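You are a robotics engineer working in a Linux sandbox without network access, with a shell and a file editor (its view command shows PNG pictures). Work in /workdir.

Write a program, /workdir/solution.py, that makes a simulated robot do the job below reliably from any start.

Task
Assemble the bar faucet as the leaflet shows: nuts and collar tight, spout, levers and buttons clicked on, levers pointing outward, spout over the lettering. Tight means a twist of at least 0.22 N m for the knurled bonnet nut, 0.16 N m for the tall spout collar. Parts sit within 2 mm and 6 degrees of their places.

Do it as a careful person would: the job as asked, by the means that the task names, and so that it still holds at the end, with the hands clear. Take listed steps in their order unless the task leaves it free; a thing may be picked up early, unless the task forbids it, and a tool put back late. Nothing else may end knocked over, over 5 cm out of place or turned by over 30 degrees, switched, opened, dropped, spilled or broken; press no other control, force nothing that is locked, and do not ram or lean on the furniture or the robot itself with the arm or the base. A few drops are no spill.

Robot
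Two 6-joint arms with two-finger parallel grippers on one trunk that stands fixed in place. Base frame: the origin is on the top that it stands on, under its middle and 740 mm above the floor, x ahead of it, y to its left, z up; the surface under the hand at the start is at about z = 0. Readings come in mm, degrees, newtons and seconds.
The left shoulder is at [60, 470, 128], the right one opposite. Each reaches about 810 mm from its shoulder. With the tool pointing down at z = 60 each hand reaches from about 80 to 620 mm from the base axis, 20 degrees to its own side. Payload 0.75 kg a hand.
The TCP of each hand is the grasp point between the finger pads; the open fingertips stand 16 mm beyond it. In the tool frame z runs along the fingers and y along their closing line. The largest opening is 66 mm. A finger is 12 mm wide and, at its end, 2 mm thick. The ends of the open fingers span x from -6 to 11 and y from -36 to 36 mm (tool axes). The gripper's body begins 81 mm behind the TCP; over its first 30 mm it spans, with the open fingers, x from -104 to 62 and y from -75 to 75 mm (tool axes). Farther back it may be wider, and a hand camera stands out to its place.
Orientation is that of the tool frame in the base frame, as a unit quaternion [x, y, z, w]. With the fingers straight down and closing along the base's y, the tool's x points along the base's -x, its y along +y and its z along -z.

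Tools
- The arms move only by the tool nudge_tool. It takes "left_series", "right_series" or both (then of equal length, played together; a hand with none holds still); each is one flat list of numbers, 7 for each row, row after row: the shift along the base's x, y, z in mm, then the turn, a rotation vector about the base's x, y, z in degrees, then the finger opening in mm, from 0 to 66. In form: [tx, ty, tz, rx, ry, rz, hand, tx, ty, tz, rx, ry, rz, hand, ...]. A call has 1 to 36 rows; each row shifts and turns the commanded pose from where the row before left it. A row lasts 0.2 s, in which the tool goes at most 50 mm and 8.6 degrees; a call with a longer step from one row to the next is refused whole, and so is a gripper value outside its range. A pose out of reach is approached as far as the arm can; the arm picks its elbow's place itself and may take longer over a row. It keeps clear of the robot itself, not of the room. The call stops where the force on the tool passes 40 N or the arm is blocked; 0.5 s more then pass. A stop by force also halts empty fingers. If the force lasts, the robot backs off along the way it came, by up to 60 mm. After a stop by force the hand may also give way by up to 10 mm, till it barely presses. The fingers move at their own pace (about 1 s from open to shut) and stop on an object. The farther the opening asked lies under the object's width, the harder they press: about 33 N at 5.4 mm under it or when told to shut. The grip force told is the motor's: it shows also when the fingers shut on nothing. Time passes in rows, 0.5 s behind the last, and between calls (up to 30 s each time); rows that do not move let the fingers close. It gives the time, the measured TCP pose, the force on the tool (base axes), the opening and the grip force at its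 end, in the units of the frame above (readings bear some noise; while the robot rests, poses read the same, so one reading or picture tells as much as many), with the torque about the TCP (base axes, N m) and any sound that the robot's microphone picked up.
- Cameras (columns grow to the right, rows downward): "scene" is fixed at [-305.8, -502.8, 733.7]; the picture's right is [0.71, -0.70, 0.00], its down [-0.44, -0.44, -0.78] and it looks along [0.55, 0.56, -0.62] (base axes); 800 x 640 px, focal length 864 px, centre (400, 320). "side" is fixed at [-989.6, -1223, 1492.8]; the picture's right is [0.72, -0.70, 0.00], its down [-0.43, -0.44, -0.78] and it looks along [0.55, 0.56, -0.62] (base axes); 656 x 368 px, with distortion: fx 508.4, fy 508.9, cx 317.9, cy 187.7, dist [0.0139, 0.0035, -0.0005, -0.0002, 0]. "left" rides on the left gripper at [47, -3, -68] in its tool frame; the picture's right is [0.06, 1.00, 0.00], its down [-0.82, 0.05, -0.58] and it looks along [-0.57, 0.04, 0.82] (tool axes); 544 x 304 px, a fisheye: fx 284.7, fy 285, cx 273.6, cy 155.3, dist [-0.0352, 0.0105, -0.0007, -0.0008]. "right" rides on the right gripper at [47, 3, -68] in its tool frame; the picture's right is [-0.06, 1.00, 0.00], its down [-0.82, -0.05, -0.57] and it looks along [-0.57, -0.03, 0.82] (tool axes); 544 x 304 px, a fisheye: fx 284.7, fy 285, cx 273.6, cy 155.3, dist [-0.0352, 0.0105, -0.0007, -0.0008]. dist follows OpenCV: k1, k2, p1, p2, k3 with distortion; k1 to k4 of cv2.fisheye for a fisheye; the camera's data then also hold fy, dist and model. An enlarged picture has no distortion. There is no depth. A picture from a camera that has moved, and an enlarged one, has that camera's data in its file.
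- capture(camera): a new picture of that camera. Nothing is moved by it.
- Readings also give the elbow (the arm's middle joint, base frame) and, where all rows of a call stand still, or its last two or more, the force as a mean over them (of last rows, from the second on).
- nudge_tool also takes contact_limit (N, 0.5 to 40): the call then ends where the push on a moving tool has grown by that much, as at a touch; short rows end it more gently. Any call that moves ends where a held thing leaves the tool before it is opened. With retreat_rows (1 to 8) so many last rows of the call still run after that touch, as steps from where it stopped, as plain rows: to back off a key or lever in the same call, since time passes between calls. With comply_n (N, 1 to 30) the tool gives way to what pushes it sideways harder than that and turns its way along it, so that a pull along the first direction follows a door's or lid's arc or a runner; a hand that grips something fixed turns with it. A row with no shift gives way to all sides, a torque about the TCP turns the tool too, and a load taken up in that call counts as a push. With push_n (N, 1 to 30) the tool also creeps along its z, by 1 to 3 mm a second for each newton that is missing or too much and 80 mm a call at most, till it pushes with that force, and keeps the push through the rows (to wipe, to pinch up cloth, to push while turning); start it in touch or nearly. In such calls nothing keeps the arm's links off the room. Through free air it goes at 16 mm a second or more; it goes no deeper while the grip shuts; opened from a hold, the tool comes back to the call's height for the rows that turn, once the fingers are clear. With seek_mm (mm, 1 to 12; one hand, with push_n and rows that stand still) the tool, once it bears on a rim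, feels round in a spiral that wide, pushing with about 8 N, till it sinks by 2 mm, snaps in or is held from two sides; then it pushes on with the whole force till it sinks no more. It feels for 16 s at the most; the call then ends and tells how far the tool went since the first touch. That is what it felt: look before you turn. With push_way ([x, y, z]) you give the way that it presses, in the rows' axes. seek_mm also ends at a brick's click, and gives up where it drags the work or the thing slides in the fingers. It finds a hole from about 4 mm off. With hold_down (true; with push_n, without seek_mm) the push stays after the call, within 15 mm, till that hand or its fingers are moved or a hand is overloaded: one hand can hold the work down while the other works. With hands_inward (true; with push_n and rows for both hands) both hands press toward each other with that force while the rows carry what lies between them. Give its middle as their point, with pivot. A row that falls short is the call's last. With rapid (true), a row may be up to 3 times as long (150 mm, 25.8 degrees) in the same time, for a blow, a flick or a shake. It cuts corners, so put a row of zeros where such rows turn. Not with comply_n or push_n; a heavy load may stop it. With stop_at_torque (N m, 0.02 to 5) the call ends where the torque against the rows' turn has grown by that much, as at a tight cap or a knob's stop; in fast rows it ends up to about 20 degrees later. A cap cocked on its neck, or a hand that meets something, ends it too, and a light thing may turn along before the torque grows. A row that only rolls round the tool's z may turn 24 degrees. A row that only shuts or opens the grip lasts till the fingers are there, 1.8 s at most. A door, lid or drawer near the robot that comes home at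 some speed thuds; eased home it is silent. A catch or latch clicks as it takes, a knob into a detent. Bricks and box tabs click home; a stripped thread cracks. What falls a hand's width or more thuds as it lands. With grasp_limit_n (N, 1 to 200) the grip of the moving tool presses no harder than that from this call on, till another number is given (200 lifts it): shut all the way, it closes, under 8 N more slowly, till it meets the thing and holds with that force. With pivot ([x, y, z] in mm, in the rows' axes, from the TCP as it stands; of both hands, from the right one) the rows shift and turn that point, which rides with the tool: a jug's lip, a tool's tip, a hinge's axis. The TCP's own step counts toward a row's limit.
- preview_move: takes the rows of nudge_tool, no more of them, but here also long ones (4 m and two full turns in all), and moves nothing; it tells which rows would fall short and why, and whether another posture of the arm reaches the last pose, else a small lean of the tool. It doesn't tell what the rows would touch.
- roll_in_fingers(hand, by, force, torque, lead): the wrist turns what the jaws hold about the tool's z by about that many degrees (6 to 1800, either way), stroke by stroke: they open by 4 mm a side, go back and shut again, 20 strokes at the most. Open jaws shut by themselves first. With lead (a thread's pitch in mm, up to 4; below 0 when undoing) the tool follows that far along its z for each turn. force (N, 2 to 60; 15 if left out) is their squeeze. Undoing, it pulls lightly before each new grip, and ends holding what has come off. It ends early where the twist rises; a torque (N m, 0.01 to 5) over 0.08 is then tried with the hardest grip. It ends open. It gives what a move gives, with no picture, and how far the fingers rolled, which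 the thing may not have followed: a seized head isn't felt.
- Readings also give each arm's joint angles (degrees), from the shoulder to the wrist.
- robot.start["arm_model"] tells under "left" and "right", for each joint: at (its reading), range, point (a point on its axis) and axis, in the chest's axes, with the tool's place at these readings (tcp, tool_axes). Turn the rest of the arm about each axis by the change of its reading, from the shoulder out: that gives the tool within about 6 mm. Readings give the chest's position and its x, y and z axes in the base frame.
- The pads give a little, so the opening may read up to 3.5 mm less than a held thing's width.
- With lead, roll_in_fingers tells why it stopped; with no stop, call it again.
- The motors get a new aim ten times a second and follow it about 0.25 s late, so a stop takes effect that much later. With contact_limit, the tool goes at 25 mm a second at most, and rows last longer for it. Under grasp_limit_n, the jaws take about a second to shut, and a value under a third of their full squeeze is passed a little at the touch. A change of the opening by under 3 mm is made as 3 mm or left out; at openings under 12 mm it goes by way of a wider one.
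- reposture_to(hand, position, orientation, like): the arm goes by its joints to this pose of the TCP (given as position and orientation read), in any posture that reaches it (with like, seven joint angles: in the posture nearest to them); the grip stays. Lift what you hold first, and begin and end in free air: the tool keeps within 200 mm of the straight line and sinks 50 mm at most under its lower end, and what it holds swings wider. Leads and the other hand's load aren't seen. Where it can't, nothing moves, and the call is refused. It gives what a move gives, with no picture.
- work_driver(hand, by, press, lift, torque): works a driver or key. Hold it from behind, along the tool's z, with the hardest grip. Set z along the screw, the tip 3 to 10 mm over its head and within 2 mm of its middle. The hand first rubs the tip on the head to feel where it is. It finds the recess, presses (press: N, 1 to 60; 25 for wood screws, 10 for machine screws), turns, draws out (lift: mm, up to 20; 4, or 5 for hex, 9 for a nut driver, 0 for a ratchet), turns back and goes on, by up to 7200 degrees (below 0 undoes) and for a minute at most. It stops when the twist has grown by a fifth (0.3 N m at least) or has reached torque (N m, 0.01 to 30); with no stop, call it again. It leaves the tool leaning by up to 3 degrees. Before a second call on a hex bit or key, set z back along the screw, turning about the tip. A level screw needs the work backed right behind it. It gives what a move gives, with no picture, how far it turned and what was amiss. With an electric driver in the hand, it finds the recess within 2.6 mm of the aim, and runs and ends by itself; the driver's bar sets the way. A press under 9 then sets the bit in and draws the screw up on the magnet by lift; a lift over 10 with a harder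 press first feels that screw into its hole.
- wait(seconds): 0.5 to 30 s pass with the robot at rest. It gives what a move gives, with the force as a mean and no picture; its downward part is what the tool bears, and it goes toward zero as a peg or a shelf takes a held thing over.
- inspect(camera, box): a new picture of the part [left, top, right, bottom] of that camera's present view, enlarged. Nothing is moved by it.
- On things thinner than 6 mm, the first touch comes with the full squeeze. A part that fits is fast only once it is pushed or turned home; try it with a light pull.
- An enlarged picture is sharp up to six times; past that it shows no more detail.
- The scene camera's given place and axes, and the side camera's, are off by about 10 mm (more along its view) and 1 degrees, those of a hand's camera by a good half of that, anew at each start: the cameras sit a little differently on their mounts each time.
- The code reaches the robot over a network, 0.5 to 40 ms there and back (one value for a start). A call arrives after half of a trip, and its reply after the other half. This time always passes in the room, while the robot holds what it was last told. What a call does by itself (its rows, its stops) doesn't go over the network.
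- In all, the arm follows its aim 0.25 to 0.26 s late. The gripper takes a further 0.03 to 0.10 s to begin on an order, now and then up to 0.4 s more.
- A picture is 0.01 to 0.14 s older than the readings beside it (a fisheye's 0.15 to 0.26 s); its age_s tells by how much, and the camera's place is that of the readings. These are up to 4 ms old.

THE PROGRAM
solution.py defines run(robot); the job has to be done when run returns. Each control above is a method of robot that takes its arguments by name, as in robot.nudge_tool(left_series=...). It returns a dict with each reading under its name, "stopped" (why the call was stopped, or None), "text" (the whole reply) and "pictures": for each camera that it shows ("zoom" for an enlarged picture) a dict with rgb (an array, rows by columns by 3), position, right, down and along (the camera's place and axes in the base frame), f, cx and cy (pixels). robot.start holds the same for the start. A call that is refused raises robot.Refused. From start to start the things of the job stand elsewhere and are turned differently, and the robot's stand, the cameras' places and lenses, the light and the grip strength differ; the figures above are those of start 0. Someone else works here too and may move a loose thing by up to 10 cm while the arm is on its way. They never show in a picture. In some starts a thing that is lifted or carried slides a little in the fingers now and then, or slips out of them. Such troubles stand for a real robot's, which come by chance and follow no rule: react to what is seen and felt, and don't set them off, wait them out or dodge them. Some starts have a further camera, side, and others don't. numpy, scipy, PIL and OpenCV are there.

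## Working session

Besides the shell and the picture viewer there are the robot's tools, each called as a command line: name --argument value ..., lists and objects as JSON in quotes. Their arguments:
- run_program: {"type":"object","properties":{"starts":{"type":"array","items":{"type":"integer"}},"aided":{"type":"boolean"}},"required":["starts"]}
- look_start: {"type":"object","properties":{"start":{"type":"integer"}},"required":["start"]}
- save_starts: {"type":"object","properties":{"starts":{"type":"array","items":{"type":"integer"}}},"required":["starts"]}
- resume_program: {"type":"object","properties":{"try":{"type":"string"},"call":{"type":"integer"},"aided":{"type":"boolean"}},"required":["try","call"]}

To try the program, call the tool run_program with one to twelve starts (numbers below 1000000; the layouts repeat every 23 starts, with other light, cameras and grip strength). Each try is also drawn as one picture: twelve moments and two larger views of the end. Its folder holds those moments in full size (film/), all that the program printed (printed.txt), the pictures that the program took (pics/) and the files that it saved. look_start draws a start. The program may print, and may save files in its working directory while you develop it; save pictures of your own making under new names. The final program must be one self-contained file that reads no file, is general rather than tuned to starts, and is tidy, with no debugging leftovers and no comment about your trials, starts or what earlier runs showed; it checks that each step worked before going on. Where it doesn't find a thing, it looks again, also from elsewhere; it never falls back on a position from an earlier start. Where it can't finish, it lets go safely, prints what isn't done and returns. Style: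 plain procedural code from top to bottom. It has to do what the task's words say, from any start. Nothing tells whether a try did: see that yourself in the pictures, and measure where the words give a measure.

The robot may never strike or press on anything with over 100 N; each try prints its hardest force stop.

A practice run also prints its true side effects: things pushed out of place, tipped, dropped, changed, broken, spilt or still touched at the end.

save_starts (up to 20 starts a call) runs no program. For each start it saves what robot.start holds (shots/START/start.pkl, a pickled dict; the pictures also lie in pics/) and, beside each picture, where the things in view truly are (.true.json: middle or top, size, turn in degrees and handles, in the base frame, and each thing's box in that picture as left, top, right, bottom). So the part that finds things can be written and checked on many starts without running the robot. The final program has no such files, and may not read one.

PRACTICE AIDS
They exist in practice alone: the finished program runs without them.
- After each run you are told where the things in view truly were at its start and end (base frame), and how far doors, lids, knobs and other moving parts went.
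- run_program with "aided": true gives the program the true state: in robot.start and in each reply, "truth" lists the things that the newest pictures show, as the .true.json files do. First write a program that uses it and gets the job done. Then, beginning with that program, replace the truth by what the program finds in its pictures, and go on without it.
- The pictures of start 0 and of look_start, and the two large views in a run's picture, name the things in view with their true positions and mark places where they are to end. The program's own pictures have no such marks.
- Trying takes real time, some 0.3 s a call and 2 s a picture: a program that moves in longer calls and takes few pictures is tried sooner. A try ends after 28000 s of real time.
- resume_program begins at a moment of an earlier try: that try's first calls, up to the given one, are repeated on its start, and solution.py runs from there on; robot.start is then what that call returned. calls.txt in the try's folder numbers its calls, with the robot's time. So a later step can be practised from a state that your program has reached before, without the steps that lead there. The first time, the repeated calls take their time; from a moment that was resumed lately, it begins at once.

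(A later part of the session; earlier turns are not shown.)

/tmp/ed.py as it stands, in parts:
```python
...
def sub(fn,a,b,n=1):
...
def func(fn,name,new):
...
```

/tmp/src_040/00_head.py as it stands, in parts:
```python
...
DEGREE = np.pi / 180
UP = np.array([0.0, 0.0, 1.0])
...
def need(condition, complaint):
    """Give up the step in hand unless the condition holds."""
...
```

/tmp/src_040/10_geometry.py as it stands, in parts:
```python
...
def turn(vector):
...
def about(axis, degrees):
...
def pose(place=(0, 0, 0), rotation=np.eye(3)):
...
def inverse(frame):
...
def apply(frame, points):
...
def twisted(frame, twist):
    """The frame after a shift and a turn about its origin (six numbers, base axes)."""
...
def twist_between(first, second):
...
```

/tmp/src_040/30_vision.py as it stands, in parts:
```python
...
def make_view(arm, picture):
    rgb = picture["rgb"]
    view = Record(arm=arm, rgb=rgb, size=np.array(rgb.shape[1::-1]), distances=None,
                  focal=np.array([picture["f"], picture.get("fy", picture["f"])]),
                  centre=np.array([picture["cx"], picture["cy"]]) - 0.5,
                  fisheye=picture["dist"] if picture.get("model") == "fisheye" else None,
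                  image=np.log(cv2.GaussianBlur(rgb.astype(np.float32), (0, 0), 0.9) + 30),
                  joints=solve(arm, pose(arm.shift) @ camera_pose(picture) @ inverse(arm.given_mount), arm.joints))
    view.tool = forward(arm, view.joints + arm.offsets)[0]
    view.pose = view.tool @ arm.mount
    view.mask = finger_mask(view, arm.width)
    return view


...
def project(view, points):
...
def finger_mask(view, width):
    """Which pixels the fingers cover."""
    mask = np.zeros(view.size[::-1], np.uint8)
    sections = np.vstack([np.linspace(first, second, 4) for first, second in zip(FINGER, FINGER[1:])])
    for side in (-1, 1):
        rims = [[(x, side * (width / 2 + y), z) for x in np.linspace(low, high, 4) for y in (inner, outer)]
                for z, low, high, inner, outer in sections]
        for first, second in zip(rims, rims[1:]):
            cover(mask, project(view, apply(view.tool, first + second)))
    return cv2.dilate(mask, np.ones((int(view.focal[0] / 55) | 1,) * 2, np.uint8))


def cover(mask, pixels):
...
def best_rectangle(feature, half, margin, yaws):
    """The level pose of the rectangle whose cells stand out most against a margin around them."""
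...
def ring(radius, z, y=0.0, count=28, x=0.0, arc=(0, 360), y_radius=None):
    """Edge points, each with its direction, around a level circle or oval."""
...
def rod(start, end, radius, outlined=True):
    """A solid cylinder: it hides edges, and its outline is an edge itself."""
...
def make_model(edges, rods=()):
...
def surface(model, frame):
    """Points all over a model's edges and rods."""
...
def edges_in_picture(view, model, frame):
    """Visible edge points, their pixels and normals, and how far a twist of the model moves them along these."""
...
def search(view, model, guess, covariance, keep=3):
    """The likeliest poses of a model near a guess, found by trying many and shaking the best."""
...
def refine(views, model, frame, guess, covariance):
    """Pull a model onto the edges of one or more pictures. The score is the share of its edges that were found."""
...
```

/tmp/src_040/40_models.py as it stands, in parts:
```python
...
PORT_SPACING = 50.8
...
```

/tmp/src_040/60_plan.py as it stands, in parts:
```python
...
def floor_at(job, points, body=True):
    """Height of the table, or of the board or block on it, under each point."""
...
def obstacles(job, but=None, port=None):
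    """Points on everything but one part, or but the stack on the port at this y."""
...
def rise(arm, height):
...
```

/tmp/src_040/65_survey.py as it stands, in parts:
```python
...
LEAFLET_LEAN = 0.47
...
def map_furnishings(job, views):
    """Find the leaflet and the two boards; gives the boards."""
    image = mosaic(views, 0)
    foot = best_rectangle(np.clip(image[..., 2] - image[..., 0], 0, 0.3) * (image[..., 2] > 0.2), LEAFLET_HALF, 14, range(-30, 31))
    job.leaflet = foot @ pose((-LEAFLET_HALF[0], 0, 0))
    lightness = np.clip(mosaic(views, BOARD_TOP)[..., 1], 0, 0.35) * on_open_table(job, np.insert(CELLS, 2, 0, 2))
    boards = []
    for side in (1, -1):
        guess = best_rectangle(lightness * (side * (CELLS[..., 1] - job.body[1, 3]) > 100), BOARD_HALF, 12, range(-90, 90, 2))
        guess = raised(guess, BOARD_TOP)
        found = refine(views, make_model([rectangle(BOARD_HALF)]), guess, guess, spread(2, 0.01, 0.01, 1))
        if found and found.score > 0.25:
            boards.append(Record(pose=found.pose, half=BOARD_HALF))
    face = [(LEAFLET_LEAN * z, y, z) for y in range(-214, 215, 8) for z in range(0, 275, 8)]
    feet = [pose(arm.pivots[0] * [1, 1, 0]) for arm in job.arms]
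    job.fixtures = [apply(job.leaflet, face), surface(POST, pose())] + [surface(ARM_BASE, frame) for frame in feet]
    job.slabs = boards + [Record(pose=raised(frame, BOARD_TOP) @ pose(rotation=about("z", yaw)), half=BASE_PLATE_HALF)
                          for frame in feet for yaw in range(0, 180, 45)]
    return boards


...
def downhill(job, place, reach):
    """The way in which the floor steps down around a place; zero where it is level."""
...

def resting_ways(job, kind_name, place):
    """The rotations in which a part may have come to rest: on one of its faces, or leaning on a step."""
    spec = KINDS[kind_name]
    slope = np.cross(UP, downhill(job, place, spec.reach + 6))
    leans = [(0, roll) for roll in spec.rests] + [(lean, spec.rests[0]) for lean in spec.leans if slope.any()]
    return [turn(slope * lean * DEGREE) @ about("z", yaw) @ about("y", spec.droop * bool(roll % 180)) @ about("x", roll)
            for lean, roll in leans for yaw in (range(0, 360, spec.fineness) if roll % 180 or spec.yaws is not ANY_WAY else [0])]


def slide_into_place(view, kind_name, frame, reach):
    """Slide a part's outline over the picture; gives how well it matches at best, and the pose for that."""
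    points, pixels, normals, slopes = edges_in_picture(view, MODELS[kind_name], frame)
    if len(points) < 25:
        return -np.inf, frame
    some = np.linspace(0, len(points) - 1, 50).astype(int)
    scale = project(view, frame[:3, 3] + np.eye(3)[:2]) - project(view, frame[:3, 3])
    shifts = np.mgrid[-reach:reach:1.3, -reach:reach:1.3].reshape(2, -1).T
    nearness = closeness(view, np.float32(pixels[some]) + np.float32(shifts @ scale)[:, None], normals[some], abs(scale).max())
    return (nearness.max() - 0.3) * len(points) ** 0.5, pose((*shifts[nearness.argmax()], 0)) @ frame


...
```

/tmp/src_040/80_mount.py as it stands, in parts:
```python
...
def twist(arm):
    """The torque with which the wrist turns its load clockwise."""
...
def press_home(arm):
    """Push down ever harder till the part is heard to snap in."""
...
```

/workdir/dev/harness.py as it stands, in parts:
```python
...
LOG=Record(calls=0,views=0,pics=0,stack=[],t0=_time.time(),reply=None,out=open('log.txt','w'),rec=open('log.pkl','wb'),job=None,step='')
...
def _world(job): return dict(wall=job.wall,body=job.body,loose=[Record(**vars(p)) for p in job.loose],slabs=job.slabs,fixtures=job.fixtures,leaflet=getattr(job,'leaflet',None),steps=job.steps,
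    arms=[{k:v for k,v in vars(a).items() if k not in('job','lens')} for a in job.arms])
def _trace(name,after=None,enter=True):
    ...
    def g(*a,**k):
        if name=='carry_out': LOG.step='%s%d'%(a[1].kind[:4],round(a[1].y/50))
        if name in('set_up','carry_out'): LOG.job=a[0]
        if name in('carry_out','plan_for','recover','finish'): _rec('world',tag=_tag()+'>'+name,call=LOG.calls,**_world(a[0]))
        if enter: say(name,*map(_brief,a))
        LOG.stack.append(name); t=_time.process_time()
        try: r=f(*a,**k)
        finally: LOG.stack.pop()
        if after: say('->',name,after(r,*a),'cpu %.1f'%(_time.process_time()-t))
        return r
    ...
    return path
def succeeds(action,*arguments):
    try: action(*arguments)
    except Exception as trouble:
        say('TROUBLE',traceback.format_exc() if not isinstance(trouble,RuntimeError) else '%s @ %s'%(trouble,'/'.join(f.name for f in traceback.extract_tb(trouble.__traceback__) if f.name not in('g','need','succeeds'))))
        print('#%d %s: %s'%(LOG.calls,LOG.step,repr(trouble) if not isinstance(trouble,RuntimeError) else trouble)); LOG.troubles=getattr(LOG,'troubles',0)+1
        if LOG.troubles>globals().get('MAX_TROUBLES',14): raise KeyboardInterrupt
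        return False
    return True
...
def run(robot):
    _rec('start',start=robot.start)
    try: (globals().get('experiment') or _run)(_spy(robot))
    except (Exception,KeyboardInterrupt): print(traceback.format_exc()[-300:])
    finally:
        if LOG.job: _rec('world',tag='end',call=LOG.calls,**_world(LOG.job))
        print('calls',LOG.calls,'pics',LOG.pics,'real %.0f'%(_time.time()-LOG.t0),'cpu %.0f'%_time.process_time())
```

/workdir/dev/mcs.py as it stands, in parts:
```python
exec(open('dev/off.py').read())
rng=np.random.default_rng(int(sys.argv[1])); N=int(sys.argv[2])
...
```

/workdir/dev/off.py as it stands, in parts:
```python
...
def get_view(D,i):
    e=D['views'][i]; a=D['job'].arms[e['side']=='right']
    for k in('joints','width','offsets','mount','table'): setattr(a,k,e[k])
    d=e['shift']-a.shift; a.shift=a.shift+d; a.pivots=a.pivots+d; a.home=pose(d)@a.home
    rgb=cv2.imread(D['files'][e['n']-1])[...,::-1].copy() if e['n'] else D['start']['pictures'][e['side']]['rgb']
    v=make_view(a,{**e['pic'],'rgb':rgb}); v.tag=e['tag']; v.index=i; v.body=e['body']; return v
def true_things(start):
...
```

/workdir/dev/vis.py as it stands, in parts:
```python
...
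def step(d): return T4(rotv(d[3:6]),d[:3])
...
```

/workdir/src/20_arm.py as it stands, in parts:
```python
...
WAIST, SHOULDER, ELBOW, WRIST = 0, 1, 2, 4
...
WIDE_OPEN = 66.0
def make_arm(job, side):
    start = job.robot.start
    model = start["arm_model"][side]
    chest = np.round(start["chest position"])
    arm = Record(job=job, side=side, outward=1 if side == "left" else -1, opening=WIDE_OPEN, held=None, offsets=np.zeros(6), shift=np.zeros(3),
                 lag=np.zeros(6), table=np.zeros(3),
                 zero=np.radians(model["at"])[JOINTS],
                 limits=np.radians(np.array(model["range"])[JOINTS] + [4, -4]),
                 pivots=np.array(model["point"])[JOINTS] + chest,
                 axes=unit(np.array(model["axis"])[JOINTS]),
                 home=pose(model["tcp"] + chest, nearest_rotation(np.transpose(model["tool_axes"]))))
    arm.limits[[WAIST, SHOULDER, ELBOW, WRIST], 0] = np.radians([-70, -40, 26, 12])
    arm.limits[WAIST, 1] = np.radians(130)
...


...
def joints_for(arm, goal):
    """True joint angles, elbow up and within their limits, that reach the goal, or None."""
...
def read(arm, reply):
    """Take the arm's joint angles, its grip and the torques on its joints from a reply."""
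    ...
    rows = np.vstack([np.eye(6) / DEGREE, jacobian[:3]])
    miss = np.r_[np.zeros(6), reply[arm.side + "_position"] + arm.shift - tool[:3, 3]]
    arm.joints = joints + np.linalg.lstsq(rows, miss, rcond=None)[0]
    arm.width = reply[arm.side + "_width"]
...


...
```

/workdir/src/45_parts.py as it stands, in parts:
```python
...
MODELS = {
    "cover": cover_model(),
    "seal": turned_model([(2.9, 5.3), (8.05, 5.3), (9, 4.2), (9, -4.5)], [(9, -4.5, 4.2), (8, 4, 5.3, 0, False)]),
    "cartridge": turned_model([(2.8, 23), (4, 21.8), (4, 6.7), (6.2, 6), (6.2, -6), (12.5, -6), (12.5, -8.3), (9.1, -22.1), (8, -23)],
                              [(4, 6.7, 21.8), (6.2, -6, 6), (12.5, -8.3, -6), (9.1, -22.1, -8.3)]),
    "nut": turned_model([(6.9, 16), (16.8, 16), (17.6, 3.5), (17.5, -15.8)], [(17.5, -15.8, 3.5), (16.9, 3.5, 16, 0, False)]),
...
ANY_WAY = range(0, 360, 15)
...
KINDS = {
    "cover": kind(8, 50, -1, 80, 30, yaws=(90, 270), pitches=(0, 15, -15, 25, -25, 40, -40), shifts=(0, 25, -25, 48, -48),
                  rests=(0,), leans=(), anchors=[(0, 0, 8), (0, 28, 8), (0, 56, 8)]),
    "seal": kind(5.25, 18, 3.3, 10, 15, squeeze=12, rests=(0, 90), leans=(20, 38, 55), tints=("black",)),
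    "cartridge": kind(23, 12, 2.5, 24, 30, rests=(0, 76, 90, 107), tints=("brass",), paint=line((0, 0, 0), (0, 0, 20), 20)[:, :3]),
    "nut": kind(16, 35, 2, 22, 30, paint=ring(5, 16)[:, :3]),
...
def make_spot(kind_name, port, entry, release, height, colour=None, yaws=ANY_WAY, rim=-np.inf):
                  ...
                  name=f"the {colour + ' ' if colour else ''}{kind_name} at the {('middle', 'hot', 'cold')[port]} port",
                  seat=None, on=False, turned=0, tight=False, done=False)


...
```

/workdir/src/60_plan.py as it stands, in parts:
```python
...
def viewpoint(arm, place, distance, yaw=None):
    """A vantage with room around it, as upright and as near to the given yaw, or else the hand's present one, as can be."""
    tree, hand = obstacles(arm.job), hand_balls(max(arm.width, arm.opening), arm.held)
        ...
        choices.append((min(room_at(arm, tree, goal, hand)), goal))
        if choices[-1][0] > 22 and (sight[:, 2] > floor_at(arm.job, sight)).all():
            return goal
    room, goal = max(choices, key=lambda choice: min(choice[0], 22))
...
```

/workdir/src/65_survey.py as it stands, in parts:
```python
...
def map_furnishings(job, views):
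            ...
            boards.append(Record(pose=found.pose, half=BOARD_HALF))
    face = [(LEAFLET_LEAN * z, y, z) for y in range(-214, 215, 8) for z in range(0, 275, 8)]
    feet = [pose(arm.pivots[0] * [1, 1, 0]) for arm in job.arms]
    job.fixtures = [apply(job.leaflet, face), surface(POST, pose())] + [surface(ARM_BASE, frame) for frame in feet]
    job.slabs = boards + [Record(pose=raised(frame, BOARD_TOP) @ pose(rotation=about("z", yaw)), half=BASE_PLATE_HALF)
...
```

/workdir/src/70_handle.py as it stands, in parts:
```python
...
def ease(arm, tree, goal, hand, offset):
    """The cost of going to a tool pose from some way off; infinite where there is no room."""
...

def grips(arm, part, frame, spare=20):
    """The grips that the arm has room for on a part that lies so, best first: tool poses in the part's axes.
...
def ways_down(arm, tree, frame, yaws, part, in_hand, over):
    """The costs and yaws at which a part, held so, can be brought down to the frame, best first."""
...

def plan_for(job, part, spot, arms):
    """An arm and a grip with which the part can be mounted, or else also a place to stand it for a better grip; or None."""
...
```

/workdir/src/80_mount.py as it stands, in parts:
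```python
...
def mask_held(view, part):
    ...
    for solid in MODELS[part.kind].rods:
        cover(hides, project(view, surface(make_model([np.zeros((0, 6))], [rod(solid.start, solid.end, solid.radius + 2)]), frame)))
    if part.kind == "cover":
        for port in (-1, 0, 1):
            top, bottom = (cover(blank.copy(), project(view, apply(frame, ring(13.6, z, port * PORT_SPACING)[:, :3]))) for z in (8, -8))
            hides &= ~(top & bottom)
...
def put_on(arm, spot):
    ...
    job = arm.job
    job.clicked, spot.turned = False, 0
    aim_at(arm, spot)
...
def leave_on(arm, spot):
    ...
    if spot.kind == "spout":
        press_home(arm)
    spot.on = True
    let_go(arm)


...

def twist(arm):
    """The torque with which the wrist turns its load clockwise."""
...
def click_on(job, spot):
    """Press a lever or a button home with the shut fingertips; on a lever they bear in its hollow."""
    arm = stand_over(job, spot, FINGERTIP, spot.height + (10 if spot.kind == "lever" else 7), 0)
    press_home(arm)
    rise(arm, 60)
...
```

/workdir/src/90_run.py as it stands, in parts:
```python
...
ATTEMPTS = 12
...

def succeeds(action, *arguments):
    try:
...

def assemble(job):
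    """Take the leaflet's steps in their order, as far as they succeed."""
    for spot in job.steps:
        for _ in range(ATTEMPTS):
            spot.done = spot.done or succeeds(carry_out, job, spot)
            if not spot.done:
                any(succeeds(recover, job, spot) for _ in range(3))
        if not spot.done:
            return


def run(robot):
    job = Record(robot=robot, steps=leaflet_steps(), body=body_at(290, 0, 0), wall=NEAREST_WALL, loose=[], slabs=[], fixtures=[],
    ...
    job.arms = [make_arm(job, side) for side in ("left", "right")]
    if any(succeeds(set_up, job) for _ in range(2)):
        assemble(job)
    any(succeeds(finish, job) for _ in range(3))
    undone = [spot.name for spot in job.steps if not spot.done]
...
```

View /workdir/m0.png

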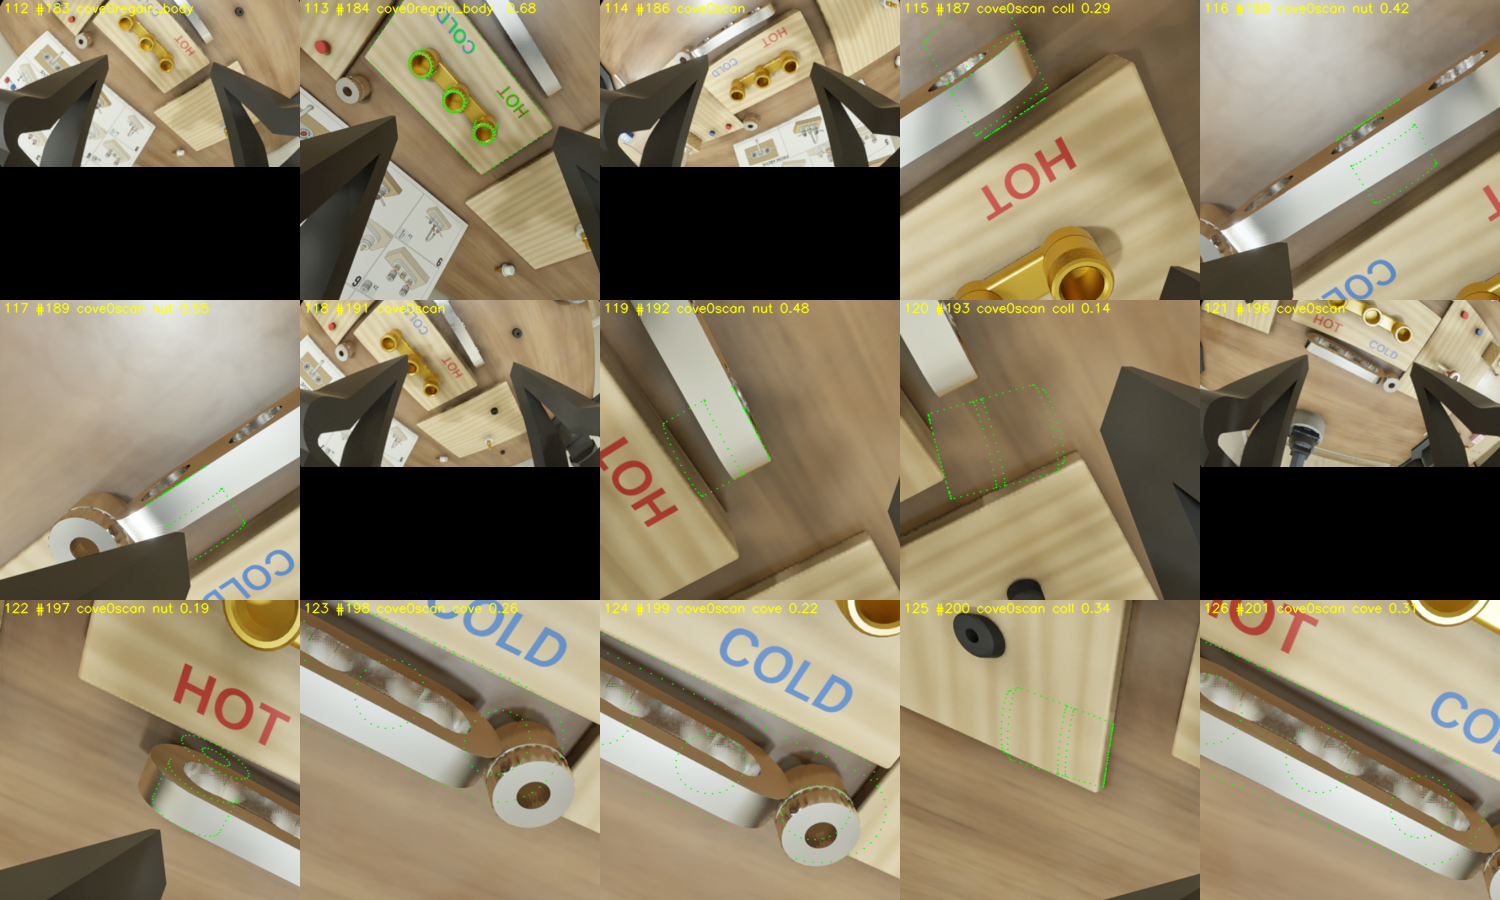

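```bash
cd /workdir; for r in 036 037 038 039 040 041; do echo $r $(cat runs/${r}_*/log.txt | grep -c "press_home True") $(cat runs/${r}_*/log.txt | grep -c "press_home False"); done; grep -c "press_home False" runs/03[6-9]_*/log.txt runs/04*/log.txt | grep -v ":0"; grep -h "passed its limit" runs/039_*/log.txt runs/040_*/log.txt | cut -c1-120; cat dev/ed.py; cat mk
```

```text
036 1 0
037 55 0
038 10 0
039 55 0
040 59 0
041 52 67
runs/041_start101/log.txt:66
runs/041_start111/log.txt:1
#1040 v414     !! heard: snap | stopped in row 6 (right hand): the force on the tool passed its limit at 40 N (the readi
#1007 v362     !! heard: snap | stopped in row 6 (right hand): the force on the tool passed its limit at 40 N (the readi
#635 v245     !! stopped in row 12 (right hand): the force on the tool passed its limit at 40 N (the readings are from a
import re
def sub(fn,a,b,n=1):
    p='/workdir/src/'+fn; s=open(p).read(); assert s.count(a)>=1,(fn,a); assert n==0 or s.count(a)==n,(fn,a,s.count(a)); open(p,'w').write(s.replace(a,b))
def func(fn,name,new):
    p='/workdir/src/'+fn; s=open(p).read(); m=re.search(r'^def %s\(.*?(?=^\S|\Z)'%name,s[0:],re.S|re.M)
    i=s.index('def %s('%name) if s.startswith('def %s('%name) else s.index('\ndef %s('%name)+1
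    m=re.search(r'\n\n\n(?=\S)|\n*\Z',s[i:]); j=i+m.start()
    open(p,'w').write(s[:i]+new.strip('\n')+s[j:] if new.strip() else s[:i]+s[j:].lstrip('\n'))
#!/bin/bash
# ./mk [experiment file]: build solution.py with the dev harness
cd /workdir; cat src/*.py dev/harness.py $1 > solution.py; python -c "import ast;ast.parse(open('solution.py').read())"
```

```bash
cd /workdir; grep -n -B22 -A22 "press_home False" runs/041_start111/log.txt | cut -c1-190
```

```text
908-#1213 v498    -> take_hold w 13.0 tq [ 0.4 -2.1 -1.3  0.3  0.  -0. ] cpu 0.4
909-#1213 v498    lift right
910-#1214 v498     -> sight_held False [-9.2  0.4 23.1] z [ 7.4 -0.1 -6.7] cpu 0.0
911-#1214 v498   put_on right <spout 0>
912-#1214 v498     bring_over right <spout 0>
913-#1216 v499       fit asm 0.59 n362 moved [ 0.5 -1.2 -0.1 -0.   0.3 -0.2]
914-#1216 v499      -> sight_body [320.8  11.9  71.5] tilt 0 yaw -0 cpu 0.1
915-#1218 v500       fit asm 0.49 n876 moved [-0.2  1.1  0.5  0.1 -0.4  0.1]
916-#1220 v501       fit asm 0.49 n804 moved [ 0.3  1.9  0.1 -0.  -0.3  0.3]
917-#1220 v501       fit spout 0.39 n430 moved [ 0.  -0.7 -0.4 -2.1  0.6  2.7]
918-#1220 v501       fit spout 0.39 n435 moved [-0.5 -0.2 -1.  -1.1  0.6  1.8]
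919-#1220 v501      -> watch_spout True [-9.9  0.  22.9] z [ 7.6  0.1 -6.5] at [-0.9 -0.6 88.2] tilt 3 yaw 3 cpu 2.4
920-#1224 v502       fit asm 0.48 n813 moved [ 0.4  2.1  0.3 -0.  -0.1  0.4]
921-#1226 v503       fit asm 0.49 n874 moved [-0.5  1.2  0.5  0.  -0.4  0.2]
922-#1226 v503       fit spout 0.43 n444 moved [ 0.6 -0.1  2.1  0.  -1.4 -1.5]
923-#1226 v503       fit spout 0.42 n442 moved [ 0.1  0.2  3.4 -0.5 -0.9 -0.8]
924-#1226 v503      -> watch_spout True [-8.6  0.5 21.2] z [ 7.7 -0.1 -6.4] at [-1.  -0.7 83.4] tilt 2 yaw -2 cpu 2.3
925-#1228 v503    -> bring_over [ 0.5  0.4 74.3] tilt 0 yaw -0 cpu 5.4
926-#1235 v503    -> sink True [ 0.5 -0.4 27.8] tilt 0 yaw 0 w 13.0 tq [-0.8 -2.6 -2.8 -0.2  0.3 -0.2] cpu 0.0
927-#1235 v503    leave_on right <spout 0>
928-#1236 v503      !! heard: snap
929-#1237 v503      !! heard: pop
930:#1237 v503     -> press_home False tip [-1.9  1.7 41.6] cpu 0.0
931-#1240 v503   check  <spout 0> right
932-#1243 v504     fit asm 0.61 n861 moved [-0.8  1.4  0.  -0.1 -0.3  0.3]
933-#1243 v504    -> sight_body [320.1  13.4  71.6] tilt 0 yaw -0 cpu 0.2
934-#1244 v505     fit asm 0.53 n113 moved [-0.4  0.2 -1.1 -0.2 -1.3  0.7]
935-#1244 v505    -> check_part [-0.4  0.2 26.3] tilt 1 yaw 1 cpu 0.1
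936-#1244 v505   take_again  <spout 0> [-0.4  0.2 26.3] tilt 1 yaw 1
937-#1244 v505    take_hold right ( spout [319.8  13.6  97.9] tilt 1 yaw 1 m4.0) grip [ -0.  -11.1  23.6] sl48 open 34
938-#1246 v506      fit spout 0.47 n216 moved [-0.   0.  -1.3  1.4  1.3 -0. ]
939-#1250 v507      fit spout 0.42 n147 moved [ 0.3  0.   0.4  0.4  0.1 -0.1]
940-#1254 v507    -> take_hold w 13.0 tq [-0.1 -2.2  0.8 -0.1  0.1 -0.1] cpu 0.6
941-#1254 v507   turn_straight right <spout 0>
942-#1256 v507    leave_on right <spout 0>
943-#1257 v507      !! heard: snap
944-#1258 v507     -> press_home True tip [ 0.3  1.1 38.4] cpu 0.0
945-#1260 v507   check  <spout 0> right
946-#1262 v508     fit asm 0.60 n847 moved [-0.6 -1.   0.2  0.1 -0.  -0.1]
947-#1262 v508    -> sight_body [319.5  12.4  71.7] tilt 0 yaw -0 cpu 0.1
948-#1263 v509     fit asm 0.57 n90 moved [-0.1 -0.3 -0.3  0.   0.  -0.3]
949-#1263 v509    -> check_part [-0.1 -0.3 27.1] tilt 0 yaw -0 cpu 0.1
950-#1263 v509  finish 
951-#1263 v509   free_hand left
952-#1264 v509   free_hand right
```

```bash
cd /workdir; cp -r src /tmp/src_041; cat > /tmp/e.py <<'E'
exec(open('dev/ed.py').read())
sub('45_parts.py','seat=None, on=False, turned=0, tight=False, done=False','seat=None, on=False, turned=0, presses=0, tight=False, done=False')
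sub('80_mount.py','''they bear in its hollow."""
''','''they bear in its hollow."""
    need(spot.presses < 3, f"the {spot.kind} does not click")
''')
sub('80_mount.py','''    press_home(arm)
    rise(arm, 60)
''','''    press_home(arm)
    spot.presses += 1
    rise(arm, 60)
''')
sub('80_mount.py','job.clicked, spot.turned = False, 0','job.clicked, spot.turned, spot.presses = False, 0, 0')
sub('80_mount.py','def twist(arm):','def wrist_torque(arm):')
sub('80_mount.py','twist(arm)','wrist_torque(arm)',0)
sub('30_vision.py','cover(mask,','fill_hull(mask,',2)
sub('80_mount.py','cover(hides,','fill_hull(hides,')
sub('80_mount.py','top, bottom = (cover(blank.copy(), project(view, apply(frame, ring(13.6, z, port * PORT_SPACING)[:, :3]))) for z in (8, -8))',
 'rims = [apply(frame, ring(13.6, z, port * PORT_SPACING)[:, :3]) for z in (8, -8)]\n            top, bottom = (fill_hull(blank.copy(), project(view, rim)) for rim in rims)')
sub('20_arm.py','    miss = np.r_[np.zeros(6)','    gap = np.r_[np.zeros(6)')
sub('20_arm.py','lstsq(rows, miss,','lstsq(rows, gap,')
sub('65_survey.py','    face = [(LEAFLET_LEAN','    sheet = [(LEAFLET_LEAN')
sub('65_survey.py','apply(job.leaflet, face)','apply(job.leaflet, sheet)')
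sub('60_plan.py','''        if choices[-1][0] > 22 and (sight[:, 2] > floor_at(arm.job, sight)).all():
''','''        if choices[-1][0] > 22 and (sight[:, 2] > floor_at(arm.job, sight)).all() and joints_for(arm, goal)[ELBOW] > 38 * DEGREE:
''')
sub('60_plan.py','''"""A vantage with room around it, as upright and as near to the given yaw, or else the hand's present one, as can be."""''',
'''"""A vantage with room around it and a bent elbow, as upright and as near to the given yaw, or the present one, as can be."""''')
func('90_run.py','succeeds','''
def succeeds(tries, action, *arguments):
    """Try an action up to so many times; tells whether it went through."""
    for _ in range(tries):
        try:
            action(*arguments)
            return True
        except Exception as trouble:
            print(f"Trouble: {trouble}")
    return False
''')
func('90_run.py','assemble','''
def assemble(job):
    """Take the leaflet's steps in their order, as far as they succeed."""
    for spot in job.steps:
        for _ in range(ATTEMPTS):
            spot.done = succeeds(1, carry_out, job, spot)
            if spot.done:
                break
            succeeds(3, recover, job, spot)
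        if not spot.done:
            return
''')
sub('90_run.py','if any(succeeds(set_up, job) for _ in range(2)):','if succeeds(2, set_up, job):')
sub('90_run.py','any(succeeds(finish, job) for _ in range(3))','succeeds(3, finish, job)')
s=open('dev/harness.py').read()
s=s.replace('def succeeds(action,*arguments):','def succeeds(n,*a): return any(_once(*a) for _ in range(n))\ndef _once(action,*arguments):').replace("('g','need','succeeds')","('g','need','_once')")
open('dev/harness.py','w').write(s)
E
python /tmp/e.py; cat src/*.py > /tmp/final.py; cat > dev/lint.py <<'E'
import ast,sys,builtins,re
src=open(sys.argv[1]).read(); t=ast.parse(src)
top=set()
for n in t.body:
    if isinstance(n,ast.FunctionDef): assert n.name not in top,n.name; top.add(n.name)
    elif isinstance(n,ast.Assign):
        for x in ast.walk(n.targets[0]):
            if isinstance(x,ast.Name): top.add(x.id)
    elif isinstance(n,(ast.Import,ast.ImportFrom)):
        for a in n.names: top.add(a.asname or a.name)
loads={x.id for x in ast.walk(t) if isinstance(x,ast.Name) and isinstance(x.ctx,ast.Load)}
print('unused top',top-loads)
for f in t.body:
    if isinstance(f,ast.FunctionDef):
        st={x.id for x in ast.walk(f) if isinstance(x,ast.Name) and isinstance(x.ctx,ast.Store)}|{x.arg for x in ast.walk(f) if isinstance(x,ast.arg)}|{x.name for x in ast.walk(f) if isinstance(x,(ast.FunctionDef,ast.ExceptHandler)) and x is not f}
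        ld={x.id for x in ast.walk(f) if isinstance(x,ast.Name) and isinstance(x.ctx,ast.Load)}
        if st-ld-{'_'}: print(f.name,'unused',st-ld-{'_'})
        if ld-st-top-set(dir(builtins)): print(f.name,'UNDEFINED',ld-st-top-set(dir(builtins)))
        if st&top: print(f.name,'shadows',st&top)
attrs_set={k.arg for x in ast.walk(t) if isinstance(x,ast.Call) and getattr(x.func,'id','') in('Record','dict') for k in x.keywords}|{x.attr for x in ast.walk(t) if isinstance(x,ast.Attribute) and isinstance(x.ctx,ast.Store)}
attrs_ld={x.attr for x in ast.walk(t) if isinstance(x,ast.Attribute) and isinstance(x.ctx,ast.Load)}
print('attrs never read',attrs_set-attrs_ld)
print('long lines',[(i+1,len(l)) for i,l in enumerate(src.split('\n')) if len(l)>135])
E
python dev/lint.py /tmp/final.py
```

```text
unused top {'run'}
map_furnishings shadows {'foot'}
resting_ways shadows {'roll'}
slide_into_place unused {'slopes'}
plan_for unused {'job'}
attrs never read {None, 'rgb'}
long lines [(100, 143), (599, 136), (735, 136), (1463, 137), (1472, 138), (1650, 136), (2043, 136)]
```

```bash
cd /workdir; cat > /tmp/e.py <<'E'
exec(open('dev/ed.py').read())
sub('65_survey.py','    foot = best_rectangle(','    stand = best_rectangle(')
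sub('65_survey.py','job.leaflet = foot @','job.leaflet = stand @')
func('65_survey.py','resting_ways','''
def resting_ways(job, kind_name, place):
    """The rotations in which a part may have come to rest: on one of its faces, or leaning on a step."""
    spec = KINDS[kind_name]
    slope = np.cross(UP, downhill(job, place, spec.reach + 6))
    leans = [(0, rest) for rest in spec.rests] + [(lean, spec.rests[0]) for lean in spec.leans if slope.any()]
    return [turn(slope * lean * DEGREE) @ about("z", yaw) @ about("y", spec.droop * bool(rest % 180)) @ about("x", rest)
            for lean, rest in leans for yaw in (range(0, 360, spec.fineness) if rest % 180 or spec.yaws is not ANY_WAY else [0])]
''')
sub('65_survey.py','points, pixels, normals, slopes = edges_in_picture(view, MODELS[kind_name], frame)','points, pixels, normals, _ = edges_in_picture(view, MODELS[kind_name], frame)')
sub('70_handle.py','plan_for(job, part','plan_for(part',0)
sub('30_vision.py','view = Record(arm=arm, rgb=rgb, size','view = Record(arm=arm, size')
sub('20_arm.py','''    arm = Record(job=job, side=side, outward=1 if side == "left" else -1, opening=WIDE_OPEN, held=None, offsets=np.zeros(6), shift=np.zeros(3),
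                 lag=np.zeros(6), table=np.zeros(3),
''','''    arm = Record(job=job, side=side, outward=1 if side == "left" else -1, opening=WIDE_OPEN, held=None,
                 offsets=np.zeros(6), shift=np.zeros(3), lag=np.zeros(6), table=np.zeros(3),
''')
s=open('dev/harness.py').read()
s=s.replace("**_world(a[0]))\n        if enter","**_world(LOG.job))\n        if enter")
open('dev/harness.py','w').write(s)
s=open('dev/off.py').read()
s=s.replace("v.tag=e['tag'];","v.rgb=rgb; v.tag=e['tag'];")
open('dev/off.py','w').write(s)
E
python /tmp/e.py; sed -i 's/plan_for(job,/plan_for(/g' dev/pl.py dev/mc.py dev/mcs.py; grep -n "plan_for" dev/pl.py dev/mc.py dev/mcs.py dev/harness.py | cut -c1-150; cat src/*.py > /tmp/final.py; python dev/lint.py /tmp/final.py; awk 'length>135{print NR": "$0}' /tmp/final.py; grep -n "squeeze" /tmp/final.py | cut -c1-140
```

```text
dev/pl.py:15:            p=plan_for(part,spot,job.arms)
dev/mc.py:28:    t=time.time(); plan=plan_for(part,spot,job.arms); msg=''
dev/mcs.py:21:        plan=plan_for(part,spot,job.arms)
dev/harness.py:57:        if name in('carry_out','plan_for','recover','finish'): _rec('world',tag=_tag()+'>'+name,call=LOG.calls,**_world(LOG.job))
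dev/harness.py:71:_trace('examine',_res); _trace('plan_for',_res,False); _trace('find',lambda r,*a:len(r),False)
unused top {'run'}
attrs never read {None}
long lines [(599, 136), (735, 136), (1463, 137), (1472, 138), (1650, 136), (2043, 136)]
599:         fits = [refine(views, model, frame, guess, covariance) for frame in search(views[-1], model, twisted(guess, twist), covariance)]
735:     return Record(kind=kind_name, y=port * PORT_SPACING, entry=entry, release=release, height=height, colour=colour, yaws=yaws, rim=rim,
1463:             cost += 30 * sum(abs(twist_between(tried, frame @ grip) * np.repeat([1, 40], 3)).max() < 15 for tried in arm.job.tried_grips)
1472:     return sorted((ease(arm, tree, twisted(frame, np.eye(6)[5] * yaw * DEGREE) @ inverse(in_hand), hand, UP * over), yaw) for yaw in yaws)
1650:         fill_hull(hides, project(view, surface(make_model([np.zeros((0, 6))], [rod(solid.start, solid.end, solid.radius + 2)]), frame)))
2043:     if place is None or part.kind != "spout" and ways_down(arm, obstacles(arm.job), place, [0], part, part.in_hand, 30)[0][0] == np.inf:
179:    arm.squeeze = reply[arm.side + "_grasp_force"]
702:    usual = dict(squeeze=200, yaws=ANY_WAY, pitches=(0, 15, -15, 30, -30, 45, -45), shifts=(0,), pinch=np.array([3.3, 0, 12]),
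711:    "seal": kind(5.25, 18, 3.3, 10, 15, squeeze=12, rests=(0, 90), leans=(20, 38, 55), tints=("black",)),
717:    "button": kind(5.5, 16, 3.5, 10, 15, squeeze=20, rests=(0, 90), leans=(20, 38, 55), tints=("red", "blue")),
1486:    set_fingers(arm, 0, grasp_limit_n=spec.squeeze)
```

```bash
cd /workdir; cat > /tmp/e.py <<'E'
exec(open('dev/ed.py').read())
sub('20_arm.py','    arm.squeeze = reply[arm.side + "_grasp_force"]\n','')
sub('30_vision.py','''        fits = [refine(views, model, frame, guess, covariance) for frame in search(views[-1], model, twisted(guess, twist), covariance)]
''','''        frames = search(views[-1], model, twisted(guess, twist), covariance)
        fits = [refine(views, model, frame, guess, covariance) for frame in frames]
''')
sub('45_parts.py','''colour=colour, yaws=yaws, rim=rim,
                  name=''','''colour=colour, yaws=yaws,
                  rim=rim, name=''')
sub('70_handle.py','''            cost += 30 * sum(abs(twist_between(tried, frame @ grip) * np.repeat([1, 40], 3)).max() < 15 for tried in arm.job.tried_grips)
''','''            cost += 30 * times_tried(arm.job, frame @ grip)
''')
sub('70_handle.py','def grips(arm, part','''def times_tried(job, goal):
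    """How often a grip at about this tool pose has been tried."""
    return sum(abs(twist_between(tried, goal) * np.repeat([1, 40], 3)).max() < 15 for tried in job.tried_grips)


def grips(arm, part''')
sub('70_handle.py','''    return sorted((ease(arm, tree, twisted(frame, np.eye(6)[5] * yaw * DEGREE) @ inverse(in_hand), hand, UP * over), yaw) for yaw in yaws)
''','''    goals = {yaw: pose(frame[:3, 3], about("z", yaw) @ frame[:3, :3]) @ inverse(in_hand) for yaw in yaws}
    return sorted((ease(arm, tree, goal, hand, UP * over), yaw) for yaw, goal in goals.items())
''')
sub('80_mount.py','''        fill_hull(hides, project(view, surface(make_model([np.zeros((0, 6))], [rod(solid.start, solid.end, solid.radius + 2)]), frame)))
''','''        widened = make_model([np.zeros((0, 6))], [rod(solid.start, solid.end, solid.radius + 2)])
        fill_hull(hides, project(view, surface(widened, frame)))
''')
sub('90_run.py','''    if place is None or part.kind != "spout" and ways_down(arm, obstacles(arm.job), place, [0], part, part.in_hand, 30)[0][0] == np.inf:
''','''    cost = np.inf if place is None else ways_down(arm, obstacles(arm.job), place, [0], part, part.in_hand, 30)[0][0]
    if place is None or part.kind != "spout" and cost == np.inf:
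''')
E
python /tmp/e.py; cat src/*.py > /tmp/final.py; python dev/lint.py /tmp/final.py; cat dev/pl.py; timeout 500 python dev/pl.py 041_start107 2>&1 | tail -20
```

```text
unused top {'run'}
attrs never read {None}
long lines []
exec(open('dev/off.py').read())
for run in sys.argv[1:]:
    D=open_run(run); w=[w for w in D['world'] if 'carry_out' in w['tag']][0]; job=set_world(D,w['call'])
    sp=[p for p in job.loose if p.kind=='spout']
    hs=[s for s in job.slabs if s.pose[2,3]>30]
    job.wall=float(np.clip(hs[0].pose[1,3]+HOLDER_TO_WALL,NEAREST_WALL,SIDE_LIMIT)) if hs else 575
    # rebuild own-base slabs
    feet=[pose(a.pivots[0]*[1,1,0]) for a in job.arms]
    job.slabs=[s for s in job.slabs if abs(s.half[0]-125)<1 or s.pose[2,3]>30]+[Record(pose=raised(f,BOARD_TOP)@pose(rotation=about('z',y)),half=BASE_PLATE_HALF) for f in feet for y in range(0,180,45)]
    print(run,'wall',job.wall)
    job.steps=leaflet_steps()
    for spot in job.steps:
        t=time.time(); c=candidates(job,spot); p=None
        for part in c:
            p=plan_for(part,spot,job.arms)
            if p: break
        if not c: print('  ',spot.name,'no part'); continue
        arm=p.arm if p else nearest_arm(job,middle_of(part))
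        try: g=viewpoint(arm,middle_of(part),145+KINDS[part.kind].reach); vp='vp d%.0f lean %.0f'%(np.linalg.norm(apply(g,arm.mount[:3,3])-middle_of(part)),angle_between(g[:3,2],-UP))
        except Exception as e: vp=str(e)
        print('  %-9s'%spot.kind,middle_of(part).round(),'tilt %.0f'%angle_between(part.pose[:3,2],UP),p and '%s c%.0f sl%.0f %s'%(p.arm.side,getattr(p,'cost',-1),p.grip.slant,'' if p.place is None else 'place %s'%p.place[:2,3]),vp,'%.1fs'%(time.time()-t),flush=True)
        forget(job,part); spot.on=True; spot.seat=pose((0,spot.y,spot.height),about('z',spot.yaws[0]))
041_start107 wall 582.435466363208
  cover     [398. 326.  19.] tilt 0 left c24 sl0  vp d224 lean 0 1.1s
  seal      [428.  63.   5.] tilt 0 left c20 sl0  vp d154 lean 10 2.6s
  seal      [ 196. -139.    4.] tilt 0 right c15 sl0  vp d154 lean 0 2.9s
  seal      [-1. 87.  4.] tilt 0 left c-1 sl30 place [125.  30.] vp d154 lean 10 1.4s
  cartridge [291. 281.  34.] tilt 0 left c14 sl0  vp d168 lean 0 3.6s
  cartridge [162. -38.  23.] tilt 0 right c14 sl0  vp d168 lean 0 2.7s
  nut       [423. -33.  17.] tilt 1 right c25 sl0  vp d166 lean 0 2.9s
  nut       [420. -96.  16.] tilt 1 right c18 sl0  vp d166 lean 0 2.5s
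  collar    [ 107. -296.   18.] tilt 90 right c51 sl45  vp d170 lean 15 0.4s
  lever     [ 261. -254.   25.] tilt 0 right c18 sl0  vp d186 lean 0 1.0s
  lever     [ 394. -442.   15.] tilt 0 right c23 sl0  vp d186 lean 0 0.9s
  button    [ 380. -213.   14.] tilt 1 right c20 sl0  vp d154 lean 0 3.8s
  button    [ 380. -273.   14.] tilt 0 right c14 sl0  vp d154 lean 0 3.4s
  spout     [ 324. -365.  117.] tilt 3 right c62 sl48  vp d224 lean 0 0.4s
```

```bash
cd /workdir; cat src/*.py > solution.py; cp solution.py /tmp/final_042.py; cp -r src /tmp/src_042; python -c "
import solution; print(len(open('solution.py').read().splitlines()))"; rm -rf __pycache__
```

```text
2111
```

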